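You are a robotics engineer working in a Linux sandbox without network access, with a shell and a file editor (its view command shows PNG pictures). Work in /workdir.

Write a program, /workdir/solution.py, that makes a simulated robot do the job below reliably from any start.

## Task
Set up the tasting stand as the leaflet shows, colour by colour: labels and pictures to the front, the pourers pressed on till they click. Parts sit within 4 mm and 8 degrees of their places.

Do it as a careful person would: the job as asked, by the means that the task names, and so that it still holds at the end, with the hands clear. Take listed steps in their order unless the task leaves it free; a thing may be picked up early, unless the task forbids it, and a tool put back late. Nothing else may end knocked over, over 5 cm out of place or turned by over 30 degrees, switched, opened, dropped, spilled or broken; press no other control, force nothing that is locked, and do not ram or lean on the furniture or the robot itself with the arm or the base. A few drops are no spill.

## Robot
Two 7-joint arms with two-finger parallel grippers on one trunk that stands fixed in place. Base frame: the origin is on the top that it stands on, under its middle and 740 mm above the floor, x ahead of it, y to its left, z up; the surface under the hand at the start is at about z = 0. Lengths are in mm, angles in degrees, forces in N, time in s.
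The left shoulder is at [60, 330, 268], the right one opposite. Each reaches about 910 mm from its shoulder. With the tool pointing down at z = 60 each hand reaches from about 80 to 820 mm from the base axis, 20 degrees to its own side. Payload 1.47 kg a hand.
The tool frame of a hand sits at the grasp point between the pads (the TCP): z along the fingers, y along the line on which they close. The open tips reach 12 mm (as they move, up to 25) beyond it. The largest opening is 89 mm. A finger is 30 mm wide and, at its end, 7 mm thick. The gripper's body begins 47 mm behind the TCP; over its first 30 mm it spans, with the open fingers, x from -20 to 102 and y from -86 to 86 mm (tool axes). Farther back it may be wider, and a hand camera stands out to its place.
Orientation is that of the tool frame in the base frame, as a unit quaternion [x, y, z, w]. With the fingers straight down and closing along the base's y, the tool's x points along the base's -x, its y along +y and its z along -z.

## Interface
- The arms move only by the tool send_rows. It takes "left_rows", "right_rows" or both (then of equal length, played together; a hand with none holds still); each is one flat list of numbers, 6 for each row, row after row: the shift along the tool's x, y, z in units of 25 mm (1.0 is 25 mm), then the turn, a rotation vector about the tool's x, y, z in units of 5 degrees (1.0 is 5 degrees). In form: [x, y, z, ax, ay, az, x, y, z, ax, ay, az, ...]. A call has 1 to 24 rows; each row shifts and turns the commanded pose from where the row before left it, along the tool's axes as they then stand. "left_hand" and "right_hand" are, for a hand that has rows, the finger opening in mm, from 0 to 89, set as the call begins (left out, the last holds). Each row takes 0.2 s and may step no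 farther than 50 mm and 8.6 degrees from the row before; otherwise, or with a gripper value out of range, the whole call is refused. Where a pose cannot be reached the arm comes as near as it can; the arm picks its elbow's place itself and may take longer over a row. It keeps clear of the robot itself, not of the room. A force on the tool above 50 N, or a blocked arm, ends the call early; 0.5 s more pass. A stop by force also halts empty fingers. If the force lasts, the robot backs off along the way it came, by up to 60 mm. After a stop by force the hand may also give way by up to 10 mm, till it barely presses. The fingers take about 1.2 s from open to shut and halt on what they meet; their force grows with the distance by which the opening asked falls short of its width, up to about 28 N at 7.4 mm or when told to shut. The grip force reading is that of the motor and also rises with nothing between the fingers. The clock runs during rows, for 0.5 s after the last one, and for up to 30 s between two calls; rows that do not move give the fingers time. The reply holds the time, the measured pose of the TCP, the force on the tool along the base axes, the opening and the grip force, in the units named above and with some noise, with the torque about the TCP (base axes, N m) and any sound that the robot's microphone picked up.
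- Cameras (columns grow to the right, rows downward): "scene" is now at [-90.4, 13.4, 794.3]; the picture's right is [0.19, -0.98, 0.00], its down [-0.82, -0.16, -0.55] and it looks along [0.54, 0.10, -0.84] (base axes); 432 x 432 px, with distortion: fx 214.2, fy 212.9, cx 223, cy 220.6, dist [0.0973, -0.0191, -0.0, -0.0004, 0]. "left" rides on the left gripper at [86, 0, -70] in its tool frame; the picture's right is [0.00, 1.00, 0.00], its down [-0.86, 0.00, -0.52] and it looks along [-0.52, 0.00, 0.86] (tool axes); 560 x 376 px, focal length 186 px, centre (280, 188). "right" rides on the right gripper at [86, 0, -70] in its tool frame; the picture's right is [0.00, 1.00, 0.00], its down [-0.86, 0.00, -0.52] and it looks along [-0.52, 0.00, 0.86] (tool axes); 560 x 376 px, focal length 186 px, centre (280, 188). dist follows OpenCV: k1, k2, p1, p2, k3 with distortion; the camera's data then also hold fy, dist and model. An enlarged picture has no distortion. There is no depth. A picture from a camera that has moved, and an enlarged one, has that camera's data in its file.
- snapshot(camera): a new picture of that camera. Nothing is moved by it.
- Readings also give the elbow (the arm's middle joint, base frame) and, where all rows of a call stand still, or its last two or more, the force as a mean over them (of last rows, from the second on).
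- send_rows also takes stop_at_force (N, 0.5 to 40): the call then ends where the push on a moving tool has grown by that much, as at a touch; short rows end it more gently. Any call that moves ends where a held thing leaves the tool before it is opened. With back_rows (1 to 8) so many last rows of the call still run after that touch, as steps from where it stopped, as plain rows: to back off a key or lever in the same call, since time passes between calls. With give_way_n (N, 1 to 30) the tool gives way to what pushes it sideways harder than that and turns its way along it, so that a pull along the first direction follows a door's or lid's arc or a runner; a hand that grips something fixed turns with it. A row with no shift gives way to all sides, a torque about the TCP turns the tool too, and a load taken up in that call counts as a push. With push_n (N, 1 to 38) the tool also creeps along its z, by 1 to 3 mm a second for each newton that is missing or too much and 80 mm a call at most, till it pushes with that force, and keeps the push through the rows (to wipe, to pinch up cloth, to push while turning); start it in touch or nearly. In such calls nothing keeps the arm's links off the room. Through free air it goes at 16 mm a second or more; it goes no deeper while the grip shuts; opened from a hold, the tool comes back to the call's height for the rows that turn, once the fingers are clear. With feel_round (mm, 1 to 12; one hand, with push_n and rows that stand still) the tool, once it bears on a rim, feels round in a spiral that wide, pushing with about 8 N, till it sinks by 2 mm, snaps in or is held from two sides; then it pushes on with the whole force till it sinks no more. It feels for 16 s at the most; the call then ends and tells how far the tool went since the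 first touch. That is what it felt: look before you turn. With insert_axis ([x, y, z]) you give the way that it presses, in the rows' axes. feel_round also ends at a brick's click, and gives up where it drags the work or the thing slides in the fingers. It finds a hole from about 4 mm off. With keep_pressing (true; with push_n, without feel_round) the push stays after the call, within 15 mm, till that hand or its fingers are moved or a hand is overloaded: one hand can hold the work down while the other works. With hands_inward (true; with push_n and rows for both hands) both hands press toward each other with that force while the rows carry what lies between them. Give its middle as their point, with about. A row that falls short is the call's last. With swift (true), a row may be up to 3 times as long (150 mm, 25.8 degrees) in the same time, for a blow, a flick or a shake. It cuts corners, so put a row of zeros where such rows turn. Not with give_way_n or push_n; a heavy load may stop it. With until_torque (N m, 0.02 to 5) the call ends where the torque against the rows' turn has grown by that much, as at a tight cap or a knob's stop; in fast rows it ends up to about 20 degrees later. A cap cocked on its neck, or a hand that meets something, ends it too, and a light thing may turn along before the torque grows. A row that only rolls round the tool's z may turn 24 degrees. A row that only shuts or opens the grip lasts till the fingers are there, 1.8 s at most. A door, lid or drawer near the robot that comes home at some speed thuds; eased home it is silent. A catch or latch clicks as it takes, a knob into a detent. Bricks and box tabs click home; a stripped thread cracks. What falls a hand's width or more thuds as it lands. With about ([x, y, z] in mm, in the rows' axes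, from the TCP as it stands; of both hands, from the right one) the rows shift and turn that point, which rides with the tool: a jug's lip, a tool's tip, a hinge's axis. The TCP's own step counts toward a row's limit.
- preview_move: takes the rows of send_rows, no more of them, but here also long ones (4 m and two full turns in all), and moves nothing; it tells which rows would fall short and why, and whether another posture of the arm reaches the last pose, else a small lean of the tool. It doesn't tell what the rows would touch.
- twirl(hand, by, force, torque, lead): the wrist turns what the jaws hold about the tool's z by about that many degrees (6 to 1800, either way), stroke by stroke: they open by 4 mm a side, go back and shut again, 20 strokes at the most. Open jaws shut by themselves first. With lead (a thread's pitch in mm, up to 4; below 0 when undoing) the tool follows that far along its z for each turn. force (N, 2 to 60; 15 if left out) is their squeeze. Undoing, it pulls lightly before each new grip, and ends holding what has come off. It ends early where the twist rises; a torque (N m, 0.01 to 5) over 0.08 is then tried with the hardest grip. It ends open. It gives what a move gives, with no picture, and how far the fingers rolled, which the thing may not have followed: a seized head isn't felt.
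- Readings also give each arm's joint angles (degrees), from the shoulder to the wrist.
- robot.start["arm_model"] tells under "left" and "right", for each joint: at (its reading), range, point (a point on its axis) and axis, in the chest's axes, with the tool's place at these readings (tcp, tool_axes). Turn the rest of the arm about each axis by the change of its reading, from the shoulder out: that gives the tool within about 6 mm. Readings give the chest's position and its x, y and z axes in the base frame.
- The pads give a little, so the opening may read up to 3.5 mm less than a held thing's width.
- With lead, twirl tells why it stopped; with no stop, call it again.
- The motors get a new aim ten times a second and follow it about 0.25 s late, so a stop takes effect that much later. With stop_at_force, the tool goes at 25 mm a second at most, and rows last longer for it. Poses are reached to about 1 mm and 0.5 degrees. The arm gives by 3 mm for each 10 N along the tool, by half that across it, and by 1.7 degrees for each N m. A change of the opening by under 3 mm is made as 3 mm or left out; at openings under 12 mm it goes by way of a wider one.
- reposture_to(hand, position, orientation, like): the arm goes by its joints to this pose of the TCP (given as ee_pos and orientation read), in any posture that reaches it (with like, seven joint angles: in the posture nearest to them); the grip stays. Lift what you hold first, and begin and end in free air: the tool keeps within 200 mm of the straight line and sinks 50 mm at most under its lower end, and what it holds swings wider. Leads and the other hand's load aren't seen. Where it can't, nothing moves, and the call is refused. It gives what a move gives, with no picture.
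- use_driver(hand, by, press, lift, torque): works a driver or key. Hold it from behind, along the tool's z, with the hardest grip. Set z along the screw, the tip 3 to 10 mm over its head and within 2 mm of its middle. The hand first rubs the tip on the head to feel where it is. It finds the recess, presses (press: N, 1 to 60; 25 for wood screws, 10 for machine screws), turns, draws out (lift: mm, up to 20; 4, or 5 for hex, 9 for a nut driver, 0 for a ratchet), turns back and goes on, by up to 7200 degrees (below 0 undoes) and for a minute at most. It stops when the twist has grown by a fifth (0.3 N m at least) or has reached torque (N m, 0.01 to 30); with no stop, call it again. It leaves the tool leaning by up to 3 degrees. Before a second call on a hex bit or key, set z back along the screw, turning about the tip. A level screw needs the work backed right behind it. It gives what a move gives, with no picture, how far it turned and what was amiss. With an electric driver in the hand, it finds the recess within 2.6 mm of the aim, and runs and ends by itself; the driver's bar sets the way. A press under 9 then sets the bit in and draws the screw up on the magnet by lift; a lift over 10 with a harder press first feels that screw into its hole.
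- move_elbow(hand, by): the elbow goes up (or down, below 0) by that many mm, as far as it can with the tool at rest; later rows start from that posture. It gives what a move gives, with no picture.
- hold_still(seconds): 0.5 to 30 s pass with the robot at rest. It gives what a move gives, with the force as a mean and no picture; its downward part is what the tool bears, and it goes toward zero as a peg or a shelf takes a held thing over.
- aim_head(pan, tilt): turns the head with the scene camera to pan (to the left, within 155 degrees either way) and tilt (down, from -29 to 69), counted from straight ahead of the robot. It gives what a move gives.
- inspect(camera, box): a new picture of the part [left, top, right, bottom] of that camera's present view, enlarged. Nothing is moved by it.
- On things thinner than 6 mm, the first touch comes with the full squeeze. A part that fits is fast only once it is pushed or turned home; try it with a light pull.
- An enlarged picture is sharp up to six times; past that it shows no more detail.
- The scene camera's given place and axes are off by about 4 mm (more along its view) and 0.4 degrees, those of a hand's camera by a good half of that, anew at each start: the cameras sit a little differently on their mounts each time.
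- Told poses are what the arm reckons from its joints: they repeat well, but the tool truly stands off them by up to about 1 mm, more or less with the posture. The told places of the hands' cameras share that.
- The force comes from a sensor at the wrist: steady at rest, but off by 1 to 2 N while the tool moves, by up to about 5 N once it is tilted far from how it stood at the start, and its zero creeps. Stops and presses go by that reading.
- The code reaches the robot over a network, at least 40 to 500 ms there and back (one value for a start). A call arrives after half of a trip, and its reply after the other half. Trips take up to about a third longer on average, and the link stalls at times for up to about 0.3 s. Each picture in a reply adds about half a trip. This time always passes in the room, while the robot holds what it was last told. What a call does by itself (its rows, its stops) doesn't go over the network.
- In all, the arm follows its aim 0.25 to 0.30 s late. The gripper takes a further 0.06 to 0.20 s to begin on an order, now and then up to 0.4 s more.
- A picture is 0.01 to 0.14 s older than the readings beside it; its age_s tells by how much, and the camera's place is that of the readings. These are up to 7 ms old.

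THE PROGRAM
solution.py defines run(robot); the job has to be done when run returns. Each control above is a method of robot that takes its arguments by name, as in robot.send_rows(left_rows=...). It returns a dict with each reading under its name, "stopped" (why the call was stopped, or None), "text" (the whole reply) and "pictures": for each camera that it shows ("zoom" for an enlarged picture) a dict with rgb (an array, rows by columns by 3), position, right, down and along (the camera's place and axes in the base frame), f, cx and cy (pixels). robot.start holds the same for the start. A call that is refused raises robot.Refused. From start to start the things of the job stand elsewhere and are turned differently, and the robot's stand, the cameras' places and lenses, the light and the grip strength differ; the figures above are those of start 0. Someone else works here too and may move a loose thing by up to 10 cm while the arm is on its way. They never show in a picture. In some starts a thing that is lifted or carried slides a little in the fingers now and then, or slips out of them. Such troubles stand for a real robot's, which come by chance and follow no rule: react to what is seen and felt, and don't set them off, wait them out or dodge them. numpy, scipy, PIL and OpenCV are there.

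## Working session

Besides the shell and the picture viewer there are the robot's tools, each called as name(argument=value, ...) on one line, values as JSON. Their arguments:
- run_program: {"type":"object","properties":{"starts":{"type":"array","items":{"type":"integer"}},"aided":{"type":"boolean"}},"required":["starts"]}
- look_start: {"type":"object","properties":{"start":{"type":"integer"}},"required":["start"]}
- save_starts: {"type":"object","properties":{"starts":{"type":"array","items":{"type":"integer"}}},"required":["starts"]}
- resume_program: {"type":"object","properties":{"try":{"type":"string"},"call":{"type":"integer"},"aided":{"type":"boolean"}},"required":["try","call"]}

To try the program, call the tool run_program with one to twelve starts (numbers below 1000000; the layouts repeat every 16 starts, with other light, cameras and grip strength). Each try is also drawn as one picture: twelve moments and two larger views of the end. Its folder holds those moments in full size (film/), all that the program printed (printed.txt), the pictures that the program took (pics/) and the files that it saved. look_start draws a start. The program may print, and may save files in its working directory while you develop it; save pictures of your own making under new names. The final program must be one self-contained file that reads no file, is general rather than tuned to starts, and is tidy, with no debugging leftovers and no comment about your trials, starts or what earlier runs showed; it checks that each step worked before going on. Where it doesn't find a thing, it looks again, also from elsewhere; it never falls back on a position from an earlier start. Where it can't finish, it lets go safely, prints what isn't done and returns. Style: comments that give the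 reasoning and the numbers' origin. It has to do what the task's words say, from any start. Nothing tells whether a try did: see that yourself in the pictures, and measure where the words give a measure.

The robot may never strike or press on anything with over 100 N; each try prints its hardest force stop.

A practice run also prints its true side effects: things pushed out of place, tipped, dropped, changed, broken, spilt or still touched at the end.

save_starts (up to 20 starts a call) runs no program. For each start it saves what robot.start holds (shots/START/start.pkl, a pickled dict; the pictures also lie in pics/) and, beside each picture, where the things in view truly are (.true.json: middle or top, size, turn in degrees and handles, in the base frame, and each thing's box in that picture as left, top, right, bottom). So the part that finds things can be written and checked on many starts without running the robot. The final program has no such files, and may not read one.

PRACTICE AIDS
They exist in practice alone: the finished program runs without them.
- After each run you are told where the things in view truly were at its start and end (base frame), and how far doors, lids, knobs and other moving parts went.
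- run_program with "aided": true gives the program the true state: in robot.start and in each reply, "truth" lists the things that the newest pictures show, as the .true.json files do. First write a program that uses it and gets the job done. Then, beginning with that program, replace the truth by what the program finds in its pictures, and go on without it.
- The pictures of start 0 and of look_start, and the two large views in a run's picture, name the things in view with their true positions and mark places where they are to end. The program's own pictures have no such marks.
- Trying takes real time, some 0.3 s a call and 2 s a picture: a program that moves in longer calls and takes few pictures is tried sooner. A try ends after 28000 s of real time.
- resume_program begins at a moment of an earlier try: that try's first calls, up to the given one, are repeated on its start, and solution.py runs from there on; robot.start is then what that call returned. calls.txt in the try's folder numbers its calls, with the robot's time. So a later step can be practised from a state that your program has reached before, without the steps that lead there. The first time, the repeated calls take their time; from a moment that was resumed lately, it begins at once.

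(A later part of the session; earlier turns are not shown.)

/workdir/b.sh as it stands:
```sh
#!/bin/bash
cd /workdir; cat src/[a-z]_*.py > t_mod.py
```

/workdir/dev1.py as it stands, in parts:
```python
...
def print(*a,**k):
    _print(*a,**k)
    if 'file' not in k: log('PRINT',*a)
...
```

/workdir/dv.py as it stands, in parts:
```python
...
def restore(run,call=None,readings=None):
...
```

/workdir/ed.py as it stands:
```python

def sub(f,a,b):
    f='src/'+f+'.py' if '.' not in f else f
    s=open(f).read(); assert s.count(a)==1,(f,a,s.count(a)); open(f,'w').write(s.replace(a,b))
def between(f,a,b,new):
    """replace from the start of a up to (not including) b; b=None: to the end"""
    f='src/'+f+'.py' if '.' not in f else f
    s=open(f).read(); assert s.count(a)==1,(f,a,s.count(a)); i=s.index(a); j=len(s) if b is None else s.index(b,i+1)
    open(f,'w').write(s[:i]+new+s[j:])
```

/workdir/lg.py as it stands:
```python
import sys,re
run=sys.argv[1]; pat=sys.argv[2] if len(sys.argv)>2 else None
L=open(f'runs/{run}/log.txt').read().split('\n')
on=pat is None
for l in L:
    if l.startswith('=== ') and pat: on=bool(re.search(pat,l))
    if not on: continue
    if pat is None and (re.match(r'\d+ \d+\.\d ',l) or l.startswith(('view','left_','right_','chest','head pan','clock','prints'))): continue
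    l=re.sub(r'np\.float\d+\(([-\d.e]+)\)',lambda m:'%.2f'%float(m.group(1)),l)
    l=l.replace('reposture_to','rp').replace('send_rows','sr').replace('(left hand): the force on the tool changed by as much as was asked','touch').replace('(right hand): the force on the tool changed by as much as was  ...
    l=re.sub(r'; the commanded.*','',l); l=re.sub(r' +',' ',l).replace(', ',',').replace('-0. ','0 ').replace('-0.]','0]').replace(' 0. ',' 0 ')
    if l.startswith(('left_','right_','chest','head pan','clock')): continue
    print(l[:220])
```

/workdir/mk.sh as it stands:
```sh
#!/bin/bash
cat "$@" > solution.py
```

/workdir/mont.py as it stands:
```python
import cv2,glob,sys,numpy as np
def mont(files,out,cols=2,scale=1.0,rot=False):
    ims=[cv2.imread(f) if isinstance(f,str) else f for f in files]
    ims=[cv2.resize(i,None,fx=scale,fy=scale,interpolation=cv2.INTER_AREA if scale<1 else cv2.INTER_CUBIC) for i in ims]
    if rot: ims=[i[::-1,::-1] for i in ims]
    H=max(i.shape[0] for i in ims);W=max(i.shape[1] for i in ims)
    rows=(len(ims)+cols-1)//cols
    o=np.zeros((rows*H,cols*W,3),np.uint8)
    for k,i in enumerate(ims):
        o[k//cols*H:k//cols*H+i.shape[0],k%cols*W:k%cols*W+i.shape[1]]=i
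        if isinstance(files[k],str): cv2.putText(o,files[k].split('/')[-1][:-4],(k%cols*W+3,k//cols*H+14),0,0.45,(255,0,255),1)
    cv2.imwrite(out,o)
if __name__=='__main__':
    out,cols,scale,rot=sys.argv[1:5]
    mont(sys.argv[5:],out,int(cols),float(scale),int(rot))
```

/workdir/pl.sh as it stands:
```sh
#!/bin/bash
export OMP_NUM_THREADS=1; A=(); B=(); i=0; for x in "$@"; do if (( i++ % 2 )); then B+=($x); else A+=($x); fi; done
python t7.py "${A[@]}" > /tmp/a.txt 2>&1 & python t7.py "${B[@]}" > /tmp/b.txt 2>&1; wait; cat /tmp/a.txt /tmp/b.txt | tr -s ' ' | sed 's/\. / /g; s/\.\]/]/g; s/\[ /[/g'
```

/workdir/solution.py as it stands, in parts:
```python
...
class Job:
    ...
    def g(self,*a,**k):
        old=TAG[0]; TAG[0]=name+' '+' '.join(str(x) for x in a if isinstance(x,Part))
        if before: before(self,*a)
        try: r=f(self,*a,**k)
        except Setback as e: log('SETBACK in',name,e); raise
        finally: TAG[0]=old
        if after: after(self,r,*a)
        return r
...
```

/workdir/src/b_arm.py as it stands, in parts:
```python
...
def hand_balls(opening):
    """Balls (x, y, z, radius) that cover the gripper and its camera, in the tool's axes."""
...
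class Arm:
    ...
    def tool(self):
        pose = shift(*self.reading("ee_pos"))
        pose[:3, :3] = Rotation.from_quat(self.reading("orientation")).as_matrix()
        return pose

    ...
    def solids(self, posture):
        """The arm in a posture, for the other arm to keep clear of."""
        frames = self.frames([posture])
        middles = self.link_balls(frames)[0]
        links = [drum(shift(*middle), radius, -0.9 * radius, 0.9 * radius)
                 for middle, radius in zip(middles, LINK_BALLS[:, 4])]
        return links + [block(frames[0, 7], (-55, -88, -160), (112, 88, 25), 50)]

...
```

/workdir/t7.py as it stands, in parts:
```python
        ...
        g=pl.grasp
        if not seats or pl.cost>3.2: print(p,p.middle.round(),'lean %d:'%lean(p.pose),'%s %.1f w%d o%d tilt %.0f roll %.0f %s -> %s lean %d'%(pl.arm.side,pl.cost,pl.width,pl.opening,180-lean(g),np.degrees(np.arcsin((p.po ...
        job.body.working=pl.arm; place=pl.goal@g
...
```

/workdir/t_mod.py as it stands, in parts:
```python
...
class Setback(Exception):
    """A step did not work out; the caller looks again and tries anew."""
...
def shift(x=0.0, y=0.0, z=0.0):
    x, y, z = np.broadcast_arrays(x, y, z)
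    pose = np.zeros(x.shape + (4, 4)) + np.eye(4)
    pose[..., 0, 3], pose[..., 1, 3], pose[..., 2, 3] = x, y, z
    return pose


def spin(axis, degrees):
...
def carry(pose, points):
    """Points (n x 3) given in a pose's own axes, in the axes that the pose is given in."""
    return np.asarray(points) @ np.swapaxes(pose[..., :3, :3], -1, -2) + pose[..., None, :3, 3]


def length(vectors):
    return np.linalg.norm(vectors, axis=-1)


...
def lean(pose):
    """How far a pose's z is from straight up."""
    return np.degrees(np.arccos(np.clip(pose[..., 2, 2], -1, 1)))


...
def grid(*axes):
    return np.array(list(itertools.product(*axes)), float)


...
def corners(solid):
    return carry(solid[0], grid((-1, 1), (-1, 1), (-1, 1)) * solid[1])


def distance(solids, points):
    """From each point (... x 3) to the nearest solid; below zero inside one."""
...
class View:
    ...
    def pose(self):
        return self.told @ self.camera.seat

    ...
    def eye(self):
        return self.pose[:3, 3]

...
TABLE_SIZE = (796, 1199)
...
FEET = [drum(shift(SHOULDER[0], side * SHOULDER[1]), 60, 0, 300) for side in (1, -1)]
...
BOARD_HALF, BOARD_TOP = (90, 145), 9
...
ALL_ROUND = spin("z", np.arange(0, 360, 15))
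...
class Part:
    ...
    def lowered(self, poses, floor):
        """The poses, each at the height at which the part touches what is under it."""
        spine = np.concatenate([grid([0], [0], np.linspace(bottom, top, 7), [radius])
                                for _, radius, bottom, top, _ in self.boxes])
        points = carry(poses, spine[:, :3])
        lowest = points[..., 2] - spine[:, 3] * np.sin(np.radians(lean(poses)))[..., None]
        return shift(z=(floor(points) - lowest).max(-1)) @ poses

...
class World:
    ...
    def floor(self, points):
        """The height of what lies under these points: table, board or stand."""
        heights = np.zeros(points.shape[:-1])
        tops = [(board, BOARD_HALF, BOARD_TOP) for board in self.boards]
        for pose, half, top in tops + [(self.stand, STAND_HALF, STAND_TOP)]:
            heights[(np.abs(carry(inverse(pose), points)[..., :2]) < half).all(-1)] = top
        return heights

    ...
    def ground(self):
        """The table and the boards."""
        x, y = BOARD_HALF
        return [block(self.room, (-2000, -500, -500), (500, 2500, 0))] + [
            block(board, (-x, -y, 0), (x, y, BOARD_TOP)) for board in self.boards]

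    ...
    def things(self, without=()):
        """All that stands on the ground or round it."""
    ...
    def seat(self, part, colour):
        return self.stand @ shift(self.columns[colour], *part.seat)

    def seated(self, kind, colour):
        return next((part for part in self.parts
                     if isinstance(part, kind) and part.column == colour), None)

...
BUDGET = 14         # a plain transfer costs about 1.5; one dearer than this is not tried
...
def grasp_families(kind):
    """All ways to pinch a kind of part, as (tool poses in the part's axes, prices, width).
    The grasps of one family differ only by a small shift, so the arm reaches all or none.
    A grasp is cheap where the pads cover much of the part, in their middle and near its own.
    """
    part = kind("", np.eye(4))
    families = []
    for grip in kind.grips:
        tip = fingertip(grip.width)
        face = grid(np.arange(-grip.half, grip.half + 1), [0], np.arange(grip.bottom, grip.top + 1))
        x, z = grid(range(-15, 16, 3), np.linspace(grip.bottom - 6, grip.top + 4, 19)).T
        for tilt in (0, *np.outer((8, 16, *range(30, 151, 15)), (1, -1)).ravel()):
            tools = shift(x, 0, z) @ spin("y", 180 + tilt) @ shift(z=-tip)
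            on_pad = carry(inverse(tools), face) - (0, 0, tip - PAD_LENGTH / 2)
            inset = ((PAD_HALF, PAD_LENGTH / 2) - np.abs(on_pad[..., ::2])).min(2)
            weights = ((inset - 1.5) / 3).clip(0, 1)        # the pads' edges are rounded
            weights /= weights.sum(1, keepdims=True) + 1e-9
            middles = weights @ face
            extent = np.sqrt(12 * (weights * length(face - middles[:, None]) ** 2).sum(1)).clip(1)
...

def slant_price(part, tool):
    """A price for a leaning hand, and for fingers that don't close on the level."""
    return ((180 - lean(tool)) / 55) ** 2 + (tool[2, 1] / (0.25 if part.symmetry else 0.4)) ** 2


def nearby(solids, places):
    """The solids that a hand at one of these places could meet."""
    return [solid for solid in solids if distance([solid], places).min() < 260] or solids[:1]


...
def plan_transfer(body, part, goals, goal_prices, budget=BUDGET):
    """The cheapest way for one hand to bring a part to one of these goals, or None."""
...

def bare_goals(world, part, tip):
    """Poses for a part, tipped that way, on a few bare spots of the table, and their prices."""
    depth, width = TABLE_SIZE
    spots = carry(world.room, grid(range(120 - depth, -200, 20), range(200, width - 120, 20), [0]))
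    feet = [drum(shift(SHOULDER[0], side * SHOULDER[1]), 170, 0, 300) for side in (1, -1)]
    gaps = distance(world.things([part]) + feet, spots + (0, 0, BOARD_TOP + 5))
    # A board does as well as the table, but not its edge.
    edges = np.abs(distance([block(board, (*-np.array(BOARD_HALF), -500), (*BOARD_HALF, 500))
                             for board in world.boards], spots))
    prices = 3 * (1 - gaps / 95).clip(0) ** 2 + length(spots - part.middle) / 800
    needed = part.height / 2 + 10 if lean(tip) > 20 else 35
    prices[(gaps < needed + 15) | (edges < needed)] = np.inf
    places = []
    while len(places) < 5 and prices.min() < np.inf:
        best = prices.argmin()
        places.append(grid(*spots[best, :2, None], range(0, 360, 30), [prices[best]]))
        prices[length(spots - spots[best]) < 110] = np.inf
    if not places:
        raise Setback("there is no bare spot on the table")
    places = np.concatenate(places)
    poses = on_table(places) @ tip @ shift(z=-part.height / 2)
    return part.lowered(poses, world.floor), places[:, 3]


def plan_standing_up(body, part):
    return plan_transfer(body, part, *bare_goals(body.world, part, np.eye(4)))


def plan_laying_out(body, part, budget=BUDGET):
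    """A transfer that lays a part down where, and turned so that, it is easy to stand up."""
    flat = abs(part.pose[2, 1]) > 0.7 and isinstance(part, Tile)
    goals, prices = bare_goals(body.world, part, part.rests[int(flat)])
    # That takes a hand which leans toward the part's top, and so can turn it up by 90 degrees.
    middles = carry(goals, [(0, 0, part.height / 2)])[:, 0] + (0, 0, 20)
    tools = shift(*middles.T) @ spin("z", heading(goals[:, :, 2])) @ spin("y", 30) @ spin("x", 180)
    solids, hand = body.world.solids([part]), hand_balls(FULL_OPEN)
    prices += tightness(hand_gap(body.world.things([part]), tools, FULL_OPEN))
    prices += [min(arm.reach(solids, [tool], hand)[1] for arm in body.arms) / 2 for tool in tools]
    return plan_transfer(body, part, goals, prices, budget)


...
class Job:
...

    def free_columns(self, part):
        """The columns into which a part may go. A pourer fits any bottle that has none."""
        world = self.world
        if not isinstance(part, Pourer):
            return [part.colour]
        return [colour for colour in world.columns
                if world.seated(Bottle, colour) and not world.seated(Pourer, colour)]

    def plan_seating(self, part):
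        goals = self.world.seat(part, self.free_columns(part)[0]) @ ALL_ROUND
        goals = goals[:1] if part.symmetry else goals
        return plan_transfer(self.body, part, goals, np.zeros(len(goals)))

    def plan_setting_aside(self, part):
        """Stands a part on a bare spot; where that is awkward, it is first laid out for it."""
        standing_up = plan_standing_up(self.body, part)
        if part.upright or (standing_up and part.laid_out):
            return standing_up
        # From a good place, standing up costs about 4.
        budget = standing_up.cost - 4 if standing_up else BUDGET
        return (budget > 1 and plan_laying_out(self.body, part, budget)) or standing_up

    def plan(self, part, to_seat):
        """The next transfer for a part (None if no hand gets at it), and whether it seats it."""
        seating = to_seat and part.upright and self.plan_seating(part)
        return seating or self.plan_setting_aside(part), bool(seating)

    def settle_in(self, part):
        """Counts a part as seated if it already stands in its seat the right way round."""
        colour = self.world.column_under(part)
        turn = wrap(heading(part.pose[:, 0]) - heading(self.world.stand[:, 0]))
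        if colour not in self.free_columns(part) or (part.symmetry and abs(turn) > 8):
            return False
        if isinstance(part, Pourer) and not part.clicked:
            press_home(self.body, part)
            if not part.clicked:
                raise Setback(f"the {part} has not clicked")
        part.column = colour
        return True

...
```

```bash
cd /workdir; export OMP_NUM_THREADS=1; cat > t8.py <<'EOF'
from dv import *
job=restore('015_start3'); w=job.world; ground=w.ground()[:1]
for K in (Pourer,Cup):
  p=K('black'); p.pose=p.lowered(shift(450,-140)@K.rests[0],lambda P:np.zeros(P.shape[:-1])); goal=shift(450,-140)
  for grasps,prices,width in grasp_families(K):
    t=p.pose@grasps[0]
    if abs(t[2,1])>0.01 or lean(t)<100 or lean(grasps[0])<100 or width not in (28,39.5): continue
    H=hand_balls(width); g=np.array([carry(P@grasps,H[:,:3])[...,2]-H[:,3] for P in (p.pose,goal)]); ok=g.min((0,2))>1.5
    i=np.where(ok,prices,99).argmin() if ok.any() else g.min((0,2)).argmax()
    print(K.kind,'tilt %d'%round(180-lean(grasps[0])),'cam up at pick' if t[2,0]>0 else 'cam up at place',ok.sum(),len(ok),prices[i].round(1),g[:,i].min(1).round(1),H[g[:,i].argmin(1),:3].round().tolist(), 'body',g[:,i,46:].min(1).round())
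EOF
python t8.py
```

```text
pourer tilt 16 cam up at place 0 86 1.8 [-59.4 -10. ] [[90.0, 0.0, -81.0], [-12.0, 18.0, 21.0]] body [-59.  60.]
pourer tilt 16 cam up at pick 0 86 1.8 [-7.7 -6.8] [[-42.0, 0.0, -90.0], [12.0, 18.0, 21.0]] body [-8. 52.]
pourer tilt 30 cam up at place 0 90 3.2 [-27.1 -11.3] [[90.0, 0.0, -81.0], [-12.0, 18.0, 21.0]] body [-27.  52.]
pourer tilt 30 cam up at pick 3 90 1.9 [1.6 1.6] [[-12.0, 18.0, 21.0], [12.0, 18.0, 21.0]] body [16. 33.]
pourer tilt 45 cam up at place 0 90 1.8 [0.2 0.3] [[90.0, 0.0, -81.0], [-12.0, 18.0, 21.0]] body [ 0. 43.]
pourer tilt 45 cam up at pick 0 90 2.2 [1.1 0.9] [[-12.0, 18.0, 21.0], [90.0, 0.0, -81.0]] body [43.  1.]
pourer tilt 60 cam up at place 0 90 1.8 [1.1 2.5] [[12.0, -18.0, 21.0], [-12.0, 18.0, 21.0]] body [33. 17.]
pourer tilt 60 cam up at pick 0 90 2.8 [ -1.9 -25.7] [[-12.0, 18.0, 21.0], [90.0, 0.0, -81.0]] body [ 61. -26.]
pourer tilt 75 cam up at place 0 85 2.9 [-1.8 -6.9] [[12.0, -18.0, 21.0], [-42.0, 0.0, -90.0]] body [59. -7.]
pourer tilt 75 cam up at pick 0 85 2.6 [  1.2 -58.6] [[-12.0, 18.0, 21.0], [90.0, 0.0, -81.0]] body [ 72. -59.]
cup tilt 8 cam up at place 0 97 6.3 [-55.7  37.7] [[90.0, 0.0, -81.0], [-12.0, 23.0, 20.0]] body [-56. 109.]
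cup tilt 8 cam up at pick 0 97 6.3 [-3.9 37.7] [[-42.0, 0.0, -90.0], [12.0, 23.0, 20.0]] body [ -4. 108.]
cup tilt 16 cam up at place 0 98 6.3 [-41.  36.] [[90.0, 0.0, -81.0], [-12.0, 23.0, 20.0]] body [-41. 105.]
cup tilt 16 cam up at pick 36 98 0.8 [ 2.3 16. ] [[-42.0, 0.0, -90.0], [12.0, 23.0, 20.0]] body [ 2. 74.]
cup tilt 30 cam up at place 0 94 4.3 [-11.3  31.1] [[90.0, 0.0, -81.0], [-12.0, 23.0, 20.0]] body [-11.  94.]
cup tilt 30 cam up at pick 50 94 0.6 [ 2.4 17.1] [[-12.0, 23.0, 20.0], [12.0, 23.0, 20.0]] body [26. 48.]
cup tilt 45 cam up at place 66 98 0.6 [ 2.5 18.1] [[12.0, -23.0, 20.0], [-12.0, 23.0, 20.0]] body [12. 60.]
cup tilt 45 cam up at pick 66 98 0.6 [ 2.5 16.6] [[-12.0, 23.0, 20.0], [90.0, 0.0, -81.0]] body [53. 17.]
cup tilt 60 cam up at place 77 94 0.6 [ 2.7 17.6] [[12.0, -23.0, 20.0], [-12.0, 23.0, 20.0]] body [44. 32.]
cup tilt 60 cam up at pick 4 94 3.2 [7.4 2.5] [[-12.0, 23.0, 20.0], [90.0, 0.0, -81.0]] body [73.  3.]
cup tilt 75 cam up at place 51 86 0.6 [3.  1.9] [[12.0, -23.0, 20.0], [-42.0, 0.0, -90.0]] body [71.  2.]
cup tilt 75 cam up at pick 0 86 5.1 [ 10.9 -27.8] [[-12.0, 23.0, 20.0], [90.0, 0.0, -81.0]] body [ 82. -28.]
```

```bash
cd /workdir; cat > /tmp/e.py <<'EOF'
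from ed import *
between('f_plan','def bare_goals(','def plan_standing_up','''def bare_goals(world, part, tip):
    """Poses for a part, tipped that way, on a few bare spots, and their prices."""
    depth, width = TABLE_SIZE
    spots = carry(world.room, grid(range(110 - depth, -150, 15), range(150, width - 110, 15), [0]))
    gaps = distance(world.things([part]) + FEET, spots + (0, 0, BOARD_TOP + 5))
    # A hand can lean every way at about 470 mm from its shoulder.
    reaches = np.abs(np.array([length(spots - foot[:3, 3] * (1, 1, 0)) for foot, _, _ in FEET]) - 470)
    prices = (3 * (1 - gaps / 95).clip(0) ** 2 + (reaches.min(0) / 200) ** 2
              + length(spots - part.middle) / 800)
    turns = spin("z", np.arange(0, 360, 30)) @ tip @ shift(z=-part.height / 2)
    footprint = np.concatenate([corners(solid) for solid in part.solids(12, np.eye(4))])
    goals, goal_prices = [], []
    for number in np.argsort(prices):
        if len(goals) == 6:
            break
        if gaps[number] < part.height / 2 + 5 and lean(tip) > 20 or gaps[number] < 40:
            continue
        # A board does as well as the table, but not its edge.
        poses = shift(*spots[number]) @ turns
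        poses = poses[np.ptp(world.floor(carry(poses, footprint)), axis=1) == 0]
        if len(poses) >= len(turns) / 2:
            goals.append(part.lowered(poses, world.floor))
            goal_prices += [prices[number]] * len(poses)
            gaps[length(spots - spots[number]) < 100] = 0
    if not goals:
        raise Setback("there is no bare spot on the table")
    return np.concatenate(goals), np.array(goal_prices)


''')
between('f_plan','def slant_price(','def nearby','''def slant_price(part, tool):
    """A price for a leaning hand, a camera on its low side, and fingers that close off level."""
    return (((180 - lean(tool)) / 55) ** 2 + max(-tool[2, 0], 0)
            + (tool[2, 1] / (0.25 if part.symmetry else 0.4)) ** 2)


''')
between('j_job','    def free_columns(','    def settle_in','''    def free_columns(self, part):
        """The columns into which a part may go.

        A pourer fits any bottle that has none. The outer ones are the easiest to get at,
        so they are kept for last.
        """
        world = self.world
        if not isinstance(part, Pourer):
            return [part.colour]
        return sorted((colour for colour in world.columns
                       if world.seated(Bottle, colour) and not world.seated(Pourer, colour)),
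                      key=lambda colour: abs(world.columns[colour]))

    def plan(self, part, to_seat):
        """The next transfer for a part (None if no hand gets at it), and whether it seats it.

        A detour over a bare spot is taken if it is cheaper with what then remains to do:
        seating a part that stands costs about 2, standing one up from a good place about 4.
        """
        body, best, seats_it, total = self.body, None, False, BUDGET + 6
        # The front of a lying part isn't known for sure, but a round one has none.
        if to_seat and (part.upright or not part.symmetry):
            goals = self.world.seat(part, self.free_columns(part)[0]) @ ALL_ROUND
            goals = goals[:1] if part.symmetry else goals
            if plan := plan_transfer(body, part, goals, np.zeros(len(goals))):
                best, seats_it, total = plan, True, plan.cost
        for planner, remains in ((plan_standing_up, 2), (plan_laying_out, 6)):
            if best and (part.upright or part.laid_out):    # no second detour
                break
            if total - remains > 1 and (plan := planner(body, part, min(total - remains, BUDGET))):
                best, seats_it, total = plan, False, plan.cost + remains
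        return best, seats_it

''')
sub('f_plan','''def plan_standing_up(body, part):
    return plan_transfer(body, part, *bare_goals(body.world, part, np.eye(4)))''','''def plan_standing_up(body, part, budget):
    return plan_transfer(body, part, *bare_goals(body.world, part, np.eye(4)), budget)''')
sub('f_plan','def plan_laying_out(body, part, budget=BUDGET):','def plan_laying_out(body, part, budget):')
sub('f_plan','x, z = grid(range(-15, 16, 3),','x, z = grid(range(-16, 17, 2),')
sub('t7.py','if not seats or pl.cost>3.2','if not seats or not p.upright or pl.cost>3.2')
EOF
python /tmp/e.py; ./b.sh; ./pl.sh 015_start3 015_start1 0 2 5 6 9 10 15
```

```text
## 015_start3
yellow bottle [356 525 17] lean 89: left 4.6 w36 o54 tilt 60 roll 2 [-15 0 42] -> [512 383 9] lean 0 [-22 6 -21 137 26 62 24] 0s
blue bottle [664 271 17] lean 89: left 4.9 w36 o54 tilt 135 roll -2 [-17 0 -3] -> [509 275 27] lean 90 [-4 22 4 144 -11 -32 -2] 1s
blue bottle [509 338 27] lean 90: left 3.2 w36 o54 tilt 45 roll 0 [-11 0 52] -> [524 337 9] lean 0 [-29 20 11 122 44 63 43] 0s
black pourer [398 -237 23] lean 87: right 6.5 w28 o46 tilt 75 roll -15 [-19 -5 15] -> seat lean 0 [-12 4 21 135 4 59 -40] 1s
orange cup [240 336 18] lean 83: right 5.8 w39 o57 tilt 75 roll -0 [-9 0 38] -> [121 154 0] lean 0 [66 53 22 64 -29 65 -90] 2s
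## 0
yellow bottle [661 395 16] lean 90: left 6.9 w36 o48 tilt 90 roll -1 [-30 0 19] -> [502 540 18] lean 90 [19 31 -31 102 20 53 150] 1s
yellow bottle [447 571 18] lean 90: left 3.7 w36 o54 tilt 60 roll 0 [-13 0 53] -> [447 571 0] lean 0 [-78 11 39 137 44 31 72] 0s
orange bottle [556 580 17] lean 90: left 4.8 w36 o54 tilt 60 roll 7 [-15 0 31] -> [506 554 0] lean 0 [-59 33 29 106 19 54 51] 0s
blue bottle [652 347 17] lean 90: left 5.5 w36 o54 tilt 135 roll -1 [-19 0 -3] -> [437 538 18] lean 90 [-6 20 -3 146 -19 -31 6] 1s
blue bottle [492 570 18] lean 90: left 4.1 w36 o54 tilt 45 roll 0 [-13 0 52] -> [477 570 0] lean 0 [-3 64 -51 63 33 115 -20] 0s
## 5
orange bottle [352 243 47] lean 62: right 4.4 w36 o54 tilt 45 roll -14 [-9 0 47] -> [412 -62 0] lean 0 [79 28 -14 104 4 28 148] 1s
blue bottle [482 200 18] lean 90: right 4.2 w36 o54 tilt 60 roll 1 [-17 0 63] -> [465 251 0] lean 0 [38 39 11 94 34 32 103] 0s
yellow bottle [637 452 17] lean 89: left 2.2 w36 o54 tilt 90 roll 1 [-12 0 41] -> [453 331 27] lean 90 [15 32 -31 104 20 49 151] 1s
yellow bottle [484 386 27] lean 90: left 3.5 w36 o54 tilt 45 roll 0 [-11 0 52] -> [499 385 9] lean 0 [-23 29 2 106 26 84 27] 0s
black pourer [348 -221 21] lean 100: left 7.5 w28 o46 tilt 90 roll -14 [-18 -5 12] -> seat lean 0 [66 50 4 65 -14 80 22] 1s
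orange cup [204 314 17] lean 85: right 7.6 w39 o57 tilt 90 roll 14 [-13 4 44] -> seat lean 0 [63 35 16 99 -5 33 -94] 1s
blue cup [219 450 18] lean 85: left 6.7 w39 o57 tilt 45 roll 14 [-14 -4 45] -> seat lean 0 [-122 11 11 164 -131 -44 29] 1s
## 9
orange cup [313 190 18] lean 86: right 5.2 w39 o57 tilt 60 roll 2 [-17 0 34] -> [177 227 0] lean 0 [45 21 19 127 17 9 146] 1s
yellow bottle [685 292 18] lean 95: left 2.7 w36 o54 tilt 120 roll -2 [-13 0 29] -> [509 348 27] lean 90 [-6 23 8 122 -17 11 10] 1s
yellow bottle [509 285 27] lean 90: left 3.7 w36 o54 tilt 45 roll 0 [-11 0 47] -> [538 279 9] lean 0 [24 21 -3 119 -44 67 140] 0s
orange bottle [612 449 17] lean 88: left 4.9 w36 o54 tilt 60 roll 9 [-17 0 53] -> [558 458 0] lean 0 [-61 45 48 97 -5 61 54] 0s
blue bottle [512 120 17] lean 89: left 4.1 w36 o54 tilt 60 roll 0 [-21 0 53] -> [533 249 9] lean 0 [30 26 5 107 -30 66 -43] 0s
black pourer [304 -186 24] lean 87: left 6.4 w28 o46 tilt 75 roll -14 [-19 -5 12] -> seat lean 0 [59 44 8 74 0 79 66] 1s
## 15
orange bottle [410 276 53] lean 60: right 3.1 w36 o54 tilt 45 roll -2 [-7 0 42] -> [183 141 0] lean 0 [53 44 10 72 0 50 147] 1s
green bottle [449 588 18] lean 89: left 4.9 w36 o54 tilt 60 roll 5 [-15 0 53] -> [546 527 0] lean 0 [-73 23 31 118 18 58 40] 0s
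blue bottle [617 368 17] lean 94: left 3.5 w36 o54 tilt 120 roll 0 [-13 0 2] -> [385 616 18] lean 90 [-26 10 22 143 17 2 -26] 1s
blue bottle [439 584 18] lean 90: left 3.6 w36 o54 tilt 45 roll 0 [-13 0 52] -> [439 584 0] lean 0 [-9 31 -12 106 -28 77 -36] 0s
## 015_start1
orange bottle [384 417 16] lean 89: left 6.0 w36 o54 tilt 60 roll 13 [-19 0 53] -> [431 432 0] lean 0 [30 -26 -64 163 18 29 52] 0s
## 2
green bottle [350 113 17] lean 91: right 6.6 w36 o54 tilt 75 roll 3 [-29 0 79] -> [469 -166 0] lean 0 [40 21 10 114 19 46 91] 1s
black pourer NO PLAN [438 -343 19] 2s
orange tile [403 -335 30] lean 0: right 2.4 w9 o27 tilt 16 roll -0 [21 0 58] -> [557 -466 0] lean 0 [16 -19 -8 158 -29 39 92] 1s
black pourer [438 -343 19] lean 106: right 8.7 w28 o46 tilt 105 roll 14 [-19 5 7] -> seat lean 0 [11 5 -6 134 -9 54 57] 1s
blue cup [12 235 18] lean 84: right 3.5 w39 o57 tilt 120 roll 0 [-11 0 30] -> [227 149 27] lean 85 [26 47 61 125 -60 11 -1] 2s
blue cup [214 170 29] lean 85: right 7.4 w39 o57 tilt 60 roll -15 [-12 -3 48] -> seat lean 0 [62 51 25 65 -23 97 -38] 1s
## 6
orange bottle [375 614 19] lean 94: left 5.5 w36 o54 tilt 60 roll 9 [-11 0 31] -> [412 601 0] lean 0 [-86 15 33 129 27 59 28] 0s
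blue bottle [524 414 18] lean 89: left 3.5 w36 o54 tilt 90 roll 18 [-16 0 35] -> [478 505 18] lean 90 [-8 10 7 133 -29 42 -153] 1s
blue bottle [447 559 18] lean 90: left 3.9 w36 o54 tilt 45 roll 0 [-13 0 52] -> [447 559 0] lean 0 [-59 21 12 123 45 62 42] 0s
black pourer [294 -163 24] lean 88: left 7.3 w28 o46 tilt 90 roll -15 [-18 -5 18] -> seat lean 0 [66 28 6 103 -20 57 40] 1s
black pourer [363 -172 21] lean 91: left 8.6 w28 o46 tilt 30 roll 0 [-16 0 15] -> seat lean 0 [25 65 59 120 36 -78 -53] 1s
blue cup NO PLAN [95 428 19] 3s
blue cup NO PLAN [95 428 19] 3s
blue cup NO PLAN [95 428 19] 3s
blue cup NO PLAN [95 428 19] 3s
## 10
yellow cup [235 50 20] lean 83: left 6.9 w39 o57 tilt 60 roll 15 [-14 4 30] -> [49 -152 0] lean 0 [56 9 -6 131 8 67 -24] 1s
green bottle [240 410 18] lean 90: left 7.2 w36 o54 tilt 60 roll -4 [-13 0 53] -> [155 -126 0] lean 0 [12 -68 -77 169 -40 66 101] 1s
black pourer [452 -354 20] lean 106: right 7.9 w28 o36 tilt 75 roll 0 [-18 0 18] -> seat lean 0 [-8 20 3 114 3 77 7] 1s
```

```bash
cd /workdir; ./b.sh; ./mk.sh t_mod.py dev0.py dev1.py; python -c "import solution"; python -m pyflakes t_mod.py 2>/dev/null | grep -v "'log'" | head
```

```text
(no output)
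```

run_program(starts=[4,7,8], aided=true)

```text
start 4: the program ran to its end; ended at 1423 s after 978 calls; force stops 0; side effects: none; picture: runs/016_start4/film.png
truly, at the start (base frame, mm): tasting stand middle [318.0, 23.0, 19.0], turned -10.0 degrees; yellow sample bottle middle [351.0, 329.0, 72.0], turned -131.0 degrees; yellow liqueur cup middle [443.0, 405.0, 34.0], turned -56.0 degrees; yellow picture tile middle [252.0, -276.0, 30.0], turned -86.0 degrees; orange sample bottle middle [317.0, 391.0, 72.0], turned 143.0 degrees; orange liqueur cup middle [249.0, 269.0, 34.0], turned 93.0 degrees; orange picture tile middle [316.0, -181.0, 30.0], turned -86.0 degrees; green sample bottle middle [456.0, 195.0, 18.0], turned 107.0 degrees; green picture tile middle [246.0, -186.0, 30.0], turned -86.0 degrees; blue sample bottle middle [589.0, 346.0, 18.0], turned 1.0 degrees; blue picture tile middle [322.0, -271.0, 30.0], turned -86.0 degrees; black pourer middle [436.0, -181.0, 23.0], turned 93.0 degrees; black pourer middle [462.0, -261.0, 36.0], turned -86.0 degrees; black pourer middle [385.0, -176.0, 36.0], turned -86.0 degrees; black pourer middle [392.0, -266.0, 36.0], turned -86.0 degrees; leaflet middle [628.0, 79.0, 133.0], turned -83.0 degrees
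truly, at the end (base frame, mm): tasting stand middle [318.0, 23.0, 19.0], turned -10.0 degrees; yellow sample bottle middle [226.0, 94.0, 77.0], turned -10.0 degrees; yellow liqueur cup middle [214.0, 36.0, 55.0], turned 137.0 degrees; yellow picture tile middle [204.0, -22.0, 47.0], turned -10.0 degrees; orange sample bottle middle [295.0, 82.0, 77.0], turned -13.0 degrees; orange liqueur cup middle [283.0, 23.0, 55.0], turned 15.0 degrees; orange picture tile middle [272.0, -34.0, 47.0], turned -10.0 degrees; green sample bottle middle [363.0, 70.0, 77.0], turned -10.0 degrees; green liqueur cup middle [165.0, 348.0, 18.0], turned -105.0 degrees; green picture tile middle [341.0, -46.0, 47.0], turned -10.0 degrees; blue sample bottle middle [431.0, 56.0, 77.0], turned -10.0 degrees; blue liqueur cup middle [419.0, -2.0, 55.0], turned 139.0 degrees; blue picture tile middle [410.0, -60.0, 47.0], turned -10.0 degrees; black pourer middle [428.0, -177.0, 22.0], turned 178.0 degrees; black pourer middle [226.0, 94.0, 153.0], turned -24.0 degrees; black pourer middle [363.0, 70.0, 153.0], turned -44.0 degrees
the black pourer was not between the fingers
the black pourer was not between the fingers
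the black pourer was not between the fingers
the black pourer was not between the fingers
the black pourer was not between the fingers
the black pourer was not between the fingers
the black pourer was not between the fingers
the black pourer was not between the fingers
the black pourer was not between the fingers
the black pourer was not between the fingers
reposture_to was refused: it found no way there; nothing moved
reposture_to was refused: it found no way there; nothing moved
reposture_to was refused: it found no way there; nothing moved
reposture_to was refused: it found no way there; nothing moved
reposture_to was refused: it found no way there; nothing moved
reposture_to was refused: it found no way there; nothing moved
reposture_to was refused: it found no way there; nothing moved
reposture_to was refused: it found no way there; nothing moved
reposture_to was refused: it found no way there; nothing moved
reposture_to was refused: it found no way there; nothing moved
Not done: black pourer, green cup

start 7: the program ran to its end; ended at 1823 s after 985 calls; force stops 0; side effects: none; picture: runs/016_start7/film.png
truly, at the start (base frame, mm): tasting stand middle [245.0, 99.0, 19.0], turned 4.0 degrees; yellow sample bottle middle [364.0, 421.0, 72.0], turned 17.0 degrees; yellow liqueur cup middle [266.0, 350.0, 34.0], turned -83.0 degrees; yellow picture tile middle [202.0, -245.0, 30.0], turned -85.0 degrees; orange sample bottle middle [527.0, 468.0, 18.0], turned -87.0 degrees; orange picture tile middle [265.0, -150.0, 30.0], turned -85.0 degrees; green sample bottle middle [352.0, 481.0, 72.0], turned -105.0 degrees; green picture tile middle [195.0, -155.0, 30.0], turned -85.0 degrees; blue sample bottle middle [298.0, 426.0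, 72.0], turned -16.0 degrees; blue picture tile middle [272.0, -239.0, 30.0], turned -85.0 degrees; black pourer middle [404.0, -138.0, 36.0], turned -85.0 degrees; black pourer middle [412.0, -228.0, 36.0], turned -85.0 degrees; black pourer middle [335.0, -144.0, 36.0], turned -85.0 degrees; black pourer middle [342.0, -234.0, 36.0], turned -85.0 degrees; leaflet middle [556.0, 113.0, 133.0], turned -85.0 degrees; pourer board middle [308.0, -191.0, 10.0], turned -85.0 degrees
truly, at the end (base frame, mm): tasting stand middle [245.0, 99.0, 19.0], turned 4.0 degrees; yellow sample bottle middle [137.0, 146.0, 77.0], turned 3.0 degrees; yellow liqueur cup middle [140.0, 85.0, 55.0], turned -153.0 degrees; yellow picture tile middle [144.0, 28.0, 47.0], turned 4.0 degrees; orange sample bottle middle [207.0, 150.0, 77.0], turned 5.0 degrees; orange liqueur cup middle [156.0, 397.0, 34.0], turned 15.0 degrees; orange picture tile middle [215.0, 32.0, 47.0], turned 4.0 degrees; green sample bottle middle [277.0, 155.0, 77.0], turned 6.0 degrees; green liqueur cup middle [279.0, 95.0, 55.0], turned 167.0 degrees; green picture tile middle [284.0, 37.0, 47.0], turned 4.0 degrees; blue sample bottle middle [346.0, 161.0, 77.0], turned 3.0 degrees; blue liqueur cup middle [351.0, 99.0, 55.0], turned -154.0 degrees; blue picture tile middle [355.0, 43.0, 47.0], turned 4.0 degrees; black pourer middle [346.0, 161.0, 153.0], turned 12.0 degrees; black pourer middle [137.0, 146.0, 153.0], turned -70.0 degrees; black pourer middle [277.0, 155.0, 153.0], turned -9.0 degrees
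the black pourer doesn't look right in its seat
the black pourer doesn't look right in its seat
the black pourer doesn't look right in its seat
the black pourer doesn't look right in its seat
the black pourer doesn't look right in its seat
the black pourer doesn't look right in its seat
the black pourer doesn't look right in its seat
the black pourer doesn't look right in its seat
the black pourer doesn't look right in its seat
the black pourer doesn't look right in its seat
reposture_to was refused: it found no way there; nothing moved
the blue cup was not between the fingers
reposture_to was refused: it found no way there; nothing moved
the blue cup was not between the fingers
reposture_to was refused: it found no way there; nothing moved
the blue cup was not between the fingers
reposture_to was refused: it found no way there; nothing moved
reposture_to was refused: it found no way there; nothing moved
reposture_to was refused: it found no way there; nothing moved
reposture_to was refused: it found no way there; nothing moved
reposture_to was refused: it found no way there; nothing moved
reposture_to was refused: it found no way there; nothing moved
reposture_to was refused: it found no way there; nothing moved
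Not done: black pourer, orange cup

start 8: the program ran to its end; ended at 1052 s after 703 calls; force stops 0; side effects: none; picture: runs/016_start8/film.png
truly, at the start (base frame, mm): tasting stand middle [325.0, 54.0, 19.0], turned -11.0 degrees; yellow sample bottle middle [443.0, 476.0, 72.0], turned -17.0 degrees; yellow liqueur cup middle [307.0, 371.0, 34.0], turned 139.0 degrees; yellow picture tile middle [301.0, -255.0, 30.0], turned -76.0 degrees; orange liqueur cup middle [248.0, 305.0, 34.0], turned -93.0 degrees; orange picture tile middle [346.0, -151.0, 30.0], turned -76.0 degrees; green sample bottle middle [373.0, 358.0, 72.0], turned -78.0 degrees; green liqueur cup middle [293.0, 463.0, 34.0], turned -170.0 degrees; green picture tile middle [279.0, -168.0, 30.0], turned -76.0 degrees; blue sample bottle middle [352.0, 463.0, 72.0], turned -55.0 degrees; blue liqueur cup middle [217.0, 390.0, 34.0], turned -26.0 degrees; blue picture tile middle [369.0, -238.0, 30.0], turned -76.0 degrees; black pourer middle [482.0, -116.0, 36.0], turned -76.0 degrees; black pourer middle [504.0, -203.0, 36.0], turned -76.0 degrees; black pourer middle [414.0, -133.0, 36.0], turned -76.0 degrees; black pourer middle [437.0, -221.0, 36.0], turned -76.0 degrees
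truly, at the end (base frame, mm): tasting stand middle [325.0, 54.0, 19.0], turned -11.0 degrees; yellow sample bottle middle [232.0, 128.0, 77.0], turned -11.0 degrees; yellow liqueur cup middle [220.0, 68.0, 55.0], turned -42.0 degrees; yellow picture tile middle [210.0, 10.0, 47.0], turned -11.0 degrees; orange sample bottle middle [302.0, 113.0, 77.0], turned -11.0 degrees; orange liqueur cup middle [291.0, 55.0, 55.0], turned 110.0 degrees; orange picture tile middle [279.0, -2.0, 47.0], turned -11.0 degrees; green sample bottle middle [369.0, 101.0, 77.0], turned -12.0 degrees; green liqueur cup middle [359.0, 40.0, 55.0], turned 106.0 degrees; green picture tile middle [348.0, -16.0, 47.0], turned -11.0 degrees; blue sample bottle middle [439.0, 88.0, 77.0], turned -11.0 degrees; blue liqueur cup middle [427.0, 29.0, 55.0], turned -69.0 degrees; blue picture tile middle [417.0, -29.0, 47.0], turned -11.0 degrees; black pourer middle [369.0, 101.0, 153.0], turned 142.0 degrees; black pourer middle [439.0, 88.0, 153.0], turned 21.0 degrees; black pourer middle [232.0, 128.0, 153.0], turned 48.0 degrees
the left arm has no clear way
the left arm has no clear way
the left arm has no clear way
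the left arm has no clear way
the orange bottle has slipped out of the fingers
The tasting stand is set up.
```

```bash
cd /workdir; python lg.py 016_start4 | grep "===\|plan\|PRINT\|>>\|found\|felt" | cut -c1-130 | awk '!(/pourer call/ && ++n>5) ' | uniq | head -44; python lg.py 016_start7 | grep "cup call\|plan.* w 39\|inspect black" | cut -c1-130 | head -40
```

```text
found [0.7,0.67,0.75,0.79,0.86,0.77,0.77,0.76,0.65,0.66,0.86,0.9,0.73,0.54,0.48,0.76]
=== advance yellow bottle call 80 view 20 cpu 83
 plan left cost 1.2 w 36 open 54 tilt 0 tcp [ 0 0. 86.] goal [225. 95. 14.] lean 0
=== advance orange bottle call 101 view 27 cpu 86
 plan left cost 1.3 w 36 open 54 tilt 0 tcp [ 0 0 86.] goal [294. 82. 14.] lean 0
=== advance green bottle call 122 view 34 cpu 88
 plan left cost 3.9 w 36 open 54 tilt 45 tcp [-13. 0 47.] goal [429. 181. 0.] lean 0
=== advance green bottle call 144 view 39 cpu 90
 plan right cost 1.1 w 36 open 54 tilt 0 tcp [0 0 86.] goal [363. 69. 14.] lean 0
=== advance blue bottle call 169 view 46 cpu 92
 plan left cost 2.4 w 36 open 54 tilt 90 tcp [-12. 0 3.] goal [536. 455. 18.] lean 90
=== advance blue bottle call 193 view 51 cpu 95
 plan left cost 3.8 w 36 open 54 tilt 60 tcp [-15. 0 53.] goal [504. 509. 0.] lean 0
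REFUSED rp was refused: it found no way there; nothing moved
=== advance blue bottle call 217 view 56 cpu 97
 plan left cost 1.4 w 36 open 54 tilt 0 tcp [ 2. 0 86.] goal [431. 58. 14.] lean 0
=== advance black pourer call 249 view 66 cpu 100
 plan left cost 1.7 w 28 open 46 tilt 0 tcp [ 0 0. 27.] goal [294. 82. 126.] lean 0
 >> heard: snap Fz 23.1
=== advance black pourer call 284 view 74 cpu 103
 plan left cost 1.6 w 28 open 46 tilt 0 tcp [ 0 0. 27.] goal [363. 69. 126.] lean 0
 >> heard: snap Fz 27.1
=== advance black pourer call 323 view 83 cpu 106
 plan left cost 2.0 w 28 open 46 tilt 8 tcp [-1. 1. 28.] goal [225. 95. 126.] lean 0
felt ['the left tool went since the first touch: [-0.1,0.5,-9.8]','stopped in row 2 (left hand): it sank and bears again,or is hel
felt ['the left tool went since the first touch: [-0.8,-0.2,-0.1]']
 >> heard: snap Fz 17.1
=== advance black pourer call 363 view 97 cpu 111
 plan left cost 6.8 w 28 open 46 tilt 90 tcp [-18. 5. 9.] goal [432. 56. 126.] lean 0
PRINT the black pourer was not between the fingers
=== advance black pourer call 396 view 104 cpu 114
 plan left cost 6.8 w 28 open 46 tilt 60 tcp [-17. 0 13.] goal [432. 56. 126.] lean 0
PRINT the black pourer was not between the fingers
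 plan left cost 8.0 w 28 open 46 tilt 75 tcp [-16. 0 8.] goal [432. 56. 126.] lean 0
PRINT the black pourer was not between the fingers
 plan left cost 8.3 w 28 open 46 tilt 75 tcp [-16. 0 7.] goal [432. 56. 126.] lean 0
PRINT the black pourer was not between the fingers
 plan left cost 8.4 w 28 open 46 tilt 60 tcp [-17. 0 11.] goal [432. 56. 126.] lean 0
PRINT the black pourer was not between the fingers
 plan left cost 9.0 w 28 open 46 tilt 90 tcp [-15. 0 2.] goal [432. 56. 126.] lean 0
PRINT the black pourer was not between the fingers
 plan right cost 9.1 w 28 open 46 tilt 45 tcp [-16. 0 13.] goal [432. 56. 126.] lean 0
PRINT the black pourer was not between the fingers
 plan left cost 9.2 w 28 open 46 tilt 75 tcp [-16. 0 7.] goal [432. 56. 126.] lean 0
inspect black pourer 0.7 False 0.99
inspect black pourer 0.0 False nan
inspect black pourer 0.61 False 0.94
inspect black pourer 0.67 False 0.97
inspect black pourer 0.72 False 1.0
inspect black pourer 0.0 False nan
inspect black pourer 0.61 False 0.94
inspect black pourer 0.65 False 0.98
inspect black pourer 0.72 False 1.0
inspect black pourer 0.0 False nan
inspect black pourer 0.6 False 0.92
inspect black pourer 0.66 False 0.98
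inspect black pourer 0.77 False 1.0
inspect black pourer 0.0 False nan
inspect black pourer 0.61 False 0.93
inspect black pourer 0.68 False 0.98
inspect black pourer 0.78 False 1.0
inspect black pourer 0.0 False nan
inspect black pourer 0.62 False 0.93
inspect black pourer 0.68 False 0.98
inspect black pourer 0.82 False 1.0
inspect black pourer 0.0 False nan
inspect black pourer 0.62 False 0.93
inspect black pourer 0.67 False 0.97
inspect black pourer 0.75 False 0.98
inspect black pourer 0.0 False nan
inspect black pourer 0.6 False 0.93
inspect black pourer 0.66 False 0.95
inspect black pourer 0.79 False 1.0
inspect black pourer 0.0 False nan
inspect black pourer 0.62 False 0.91
inspect black pourer 0.64 False 0.97
inspect black pourer 0.77 False 1.0
inspect black pourer 0.0 False nan
inspect black pourer 0.6 False 0.94
inspect black pourer 0.65 False 0.98
inspect black pourer 0.71 False 1.0
inspect black pourer 0.0 False nan
inspect black pourer 0.63 False 0.96
inspect black pourer 0.66 False 0.97
```

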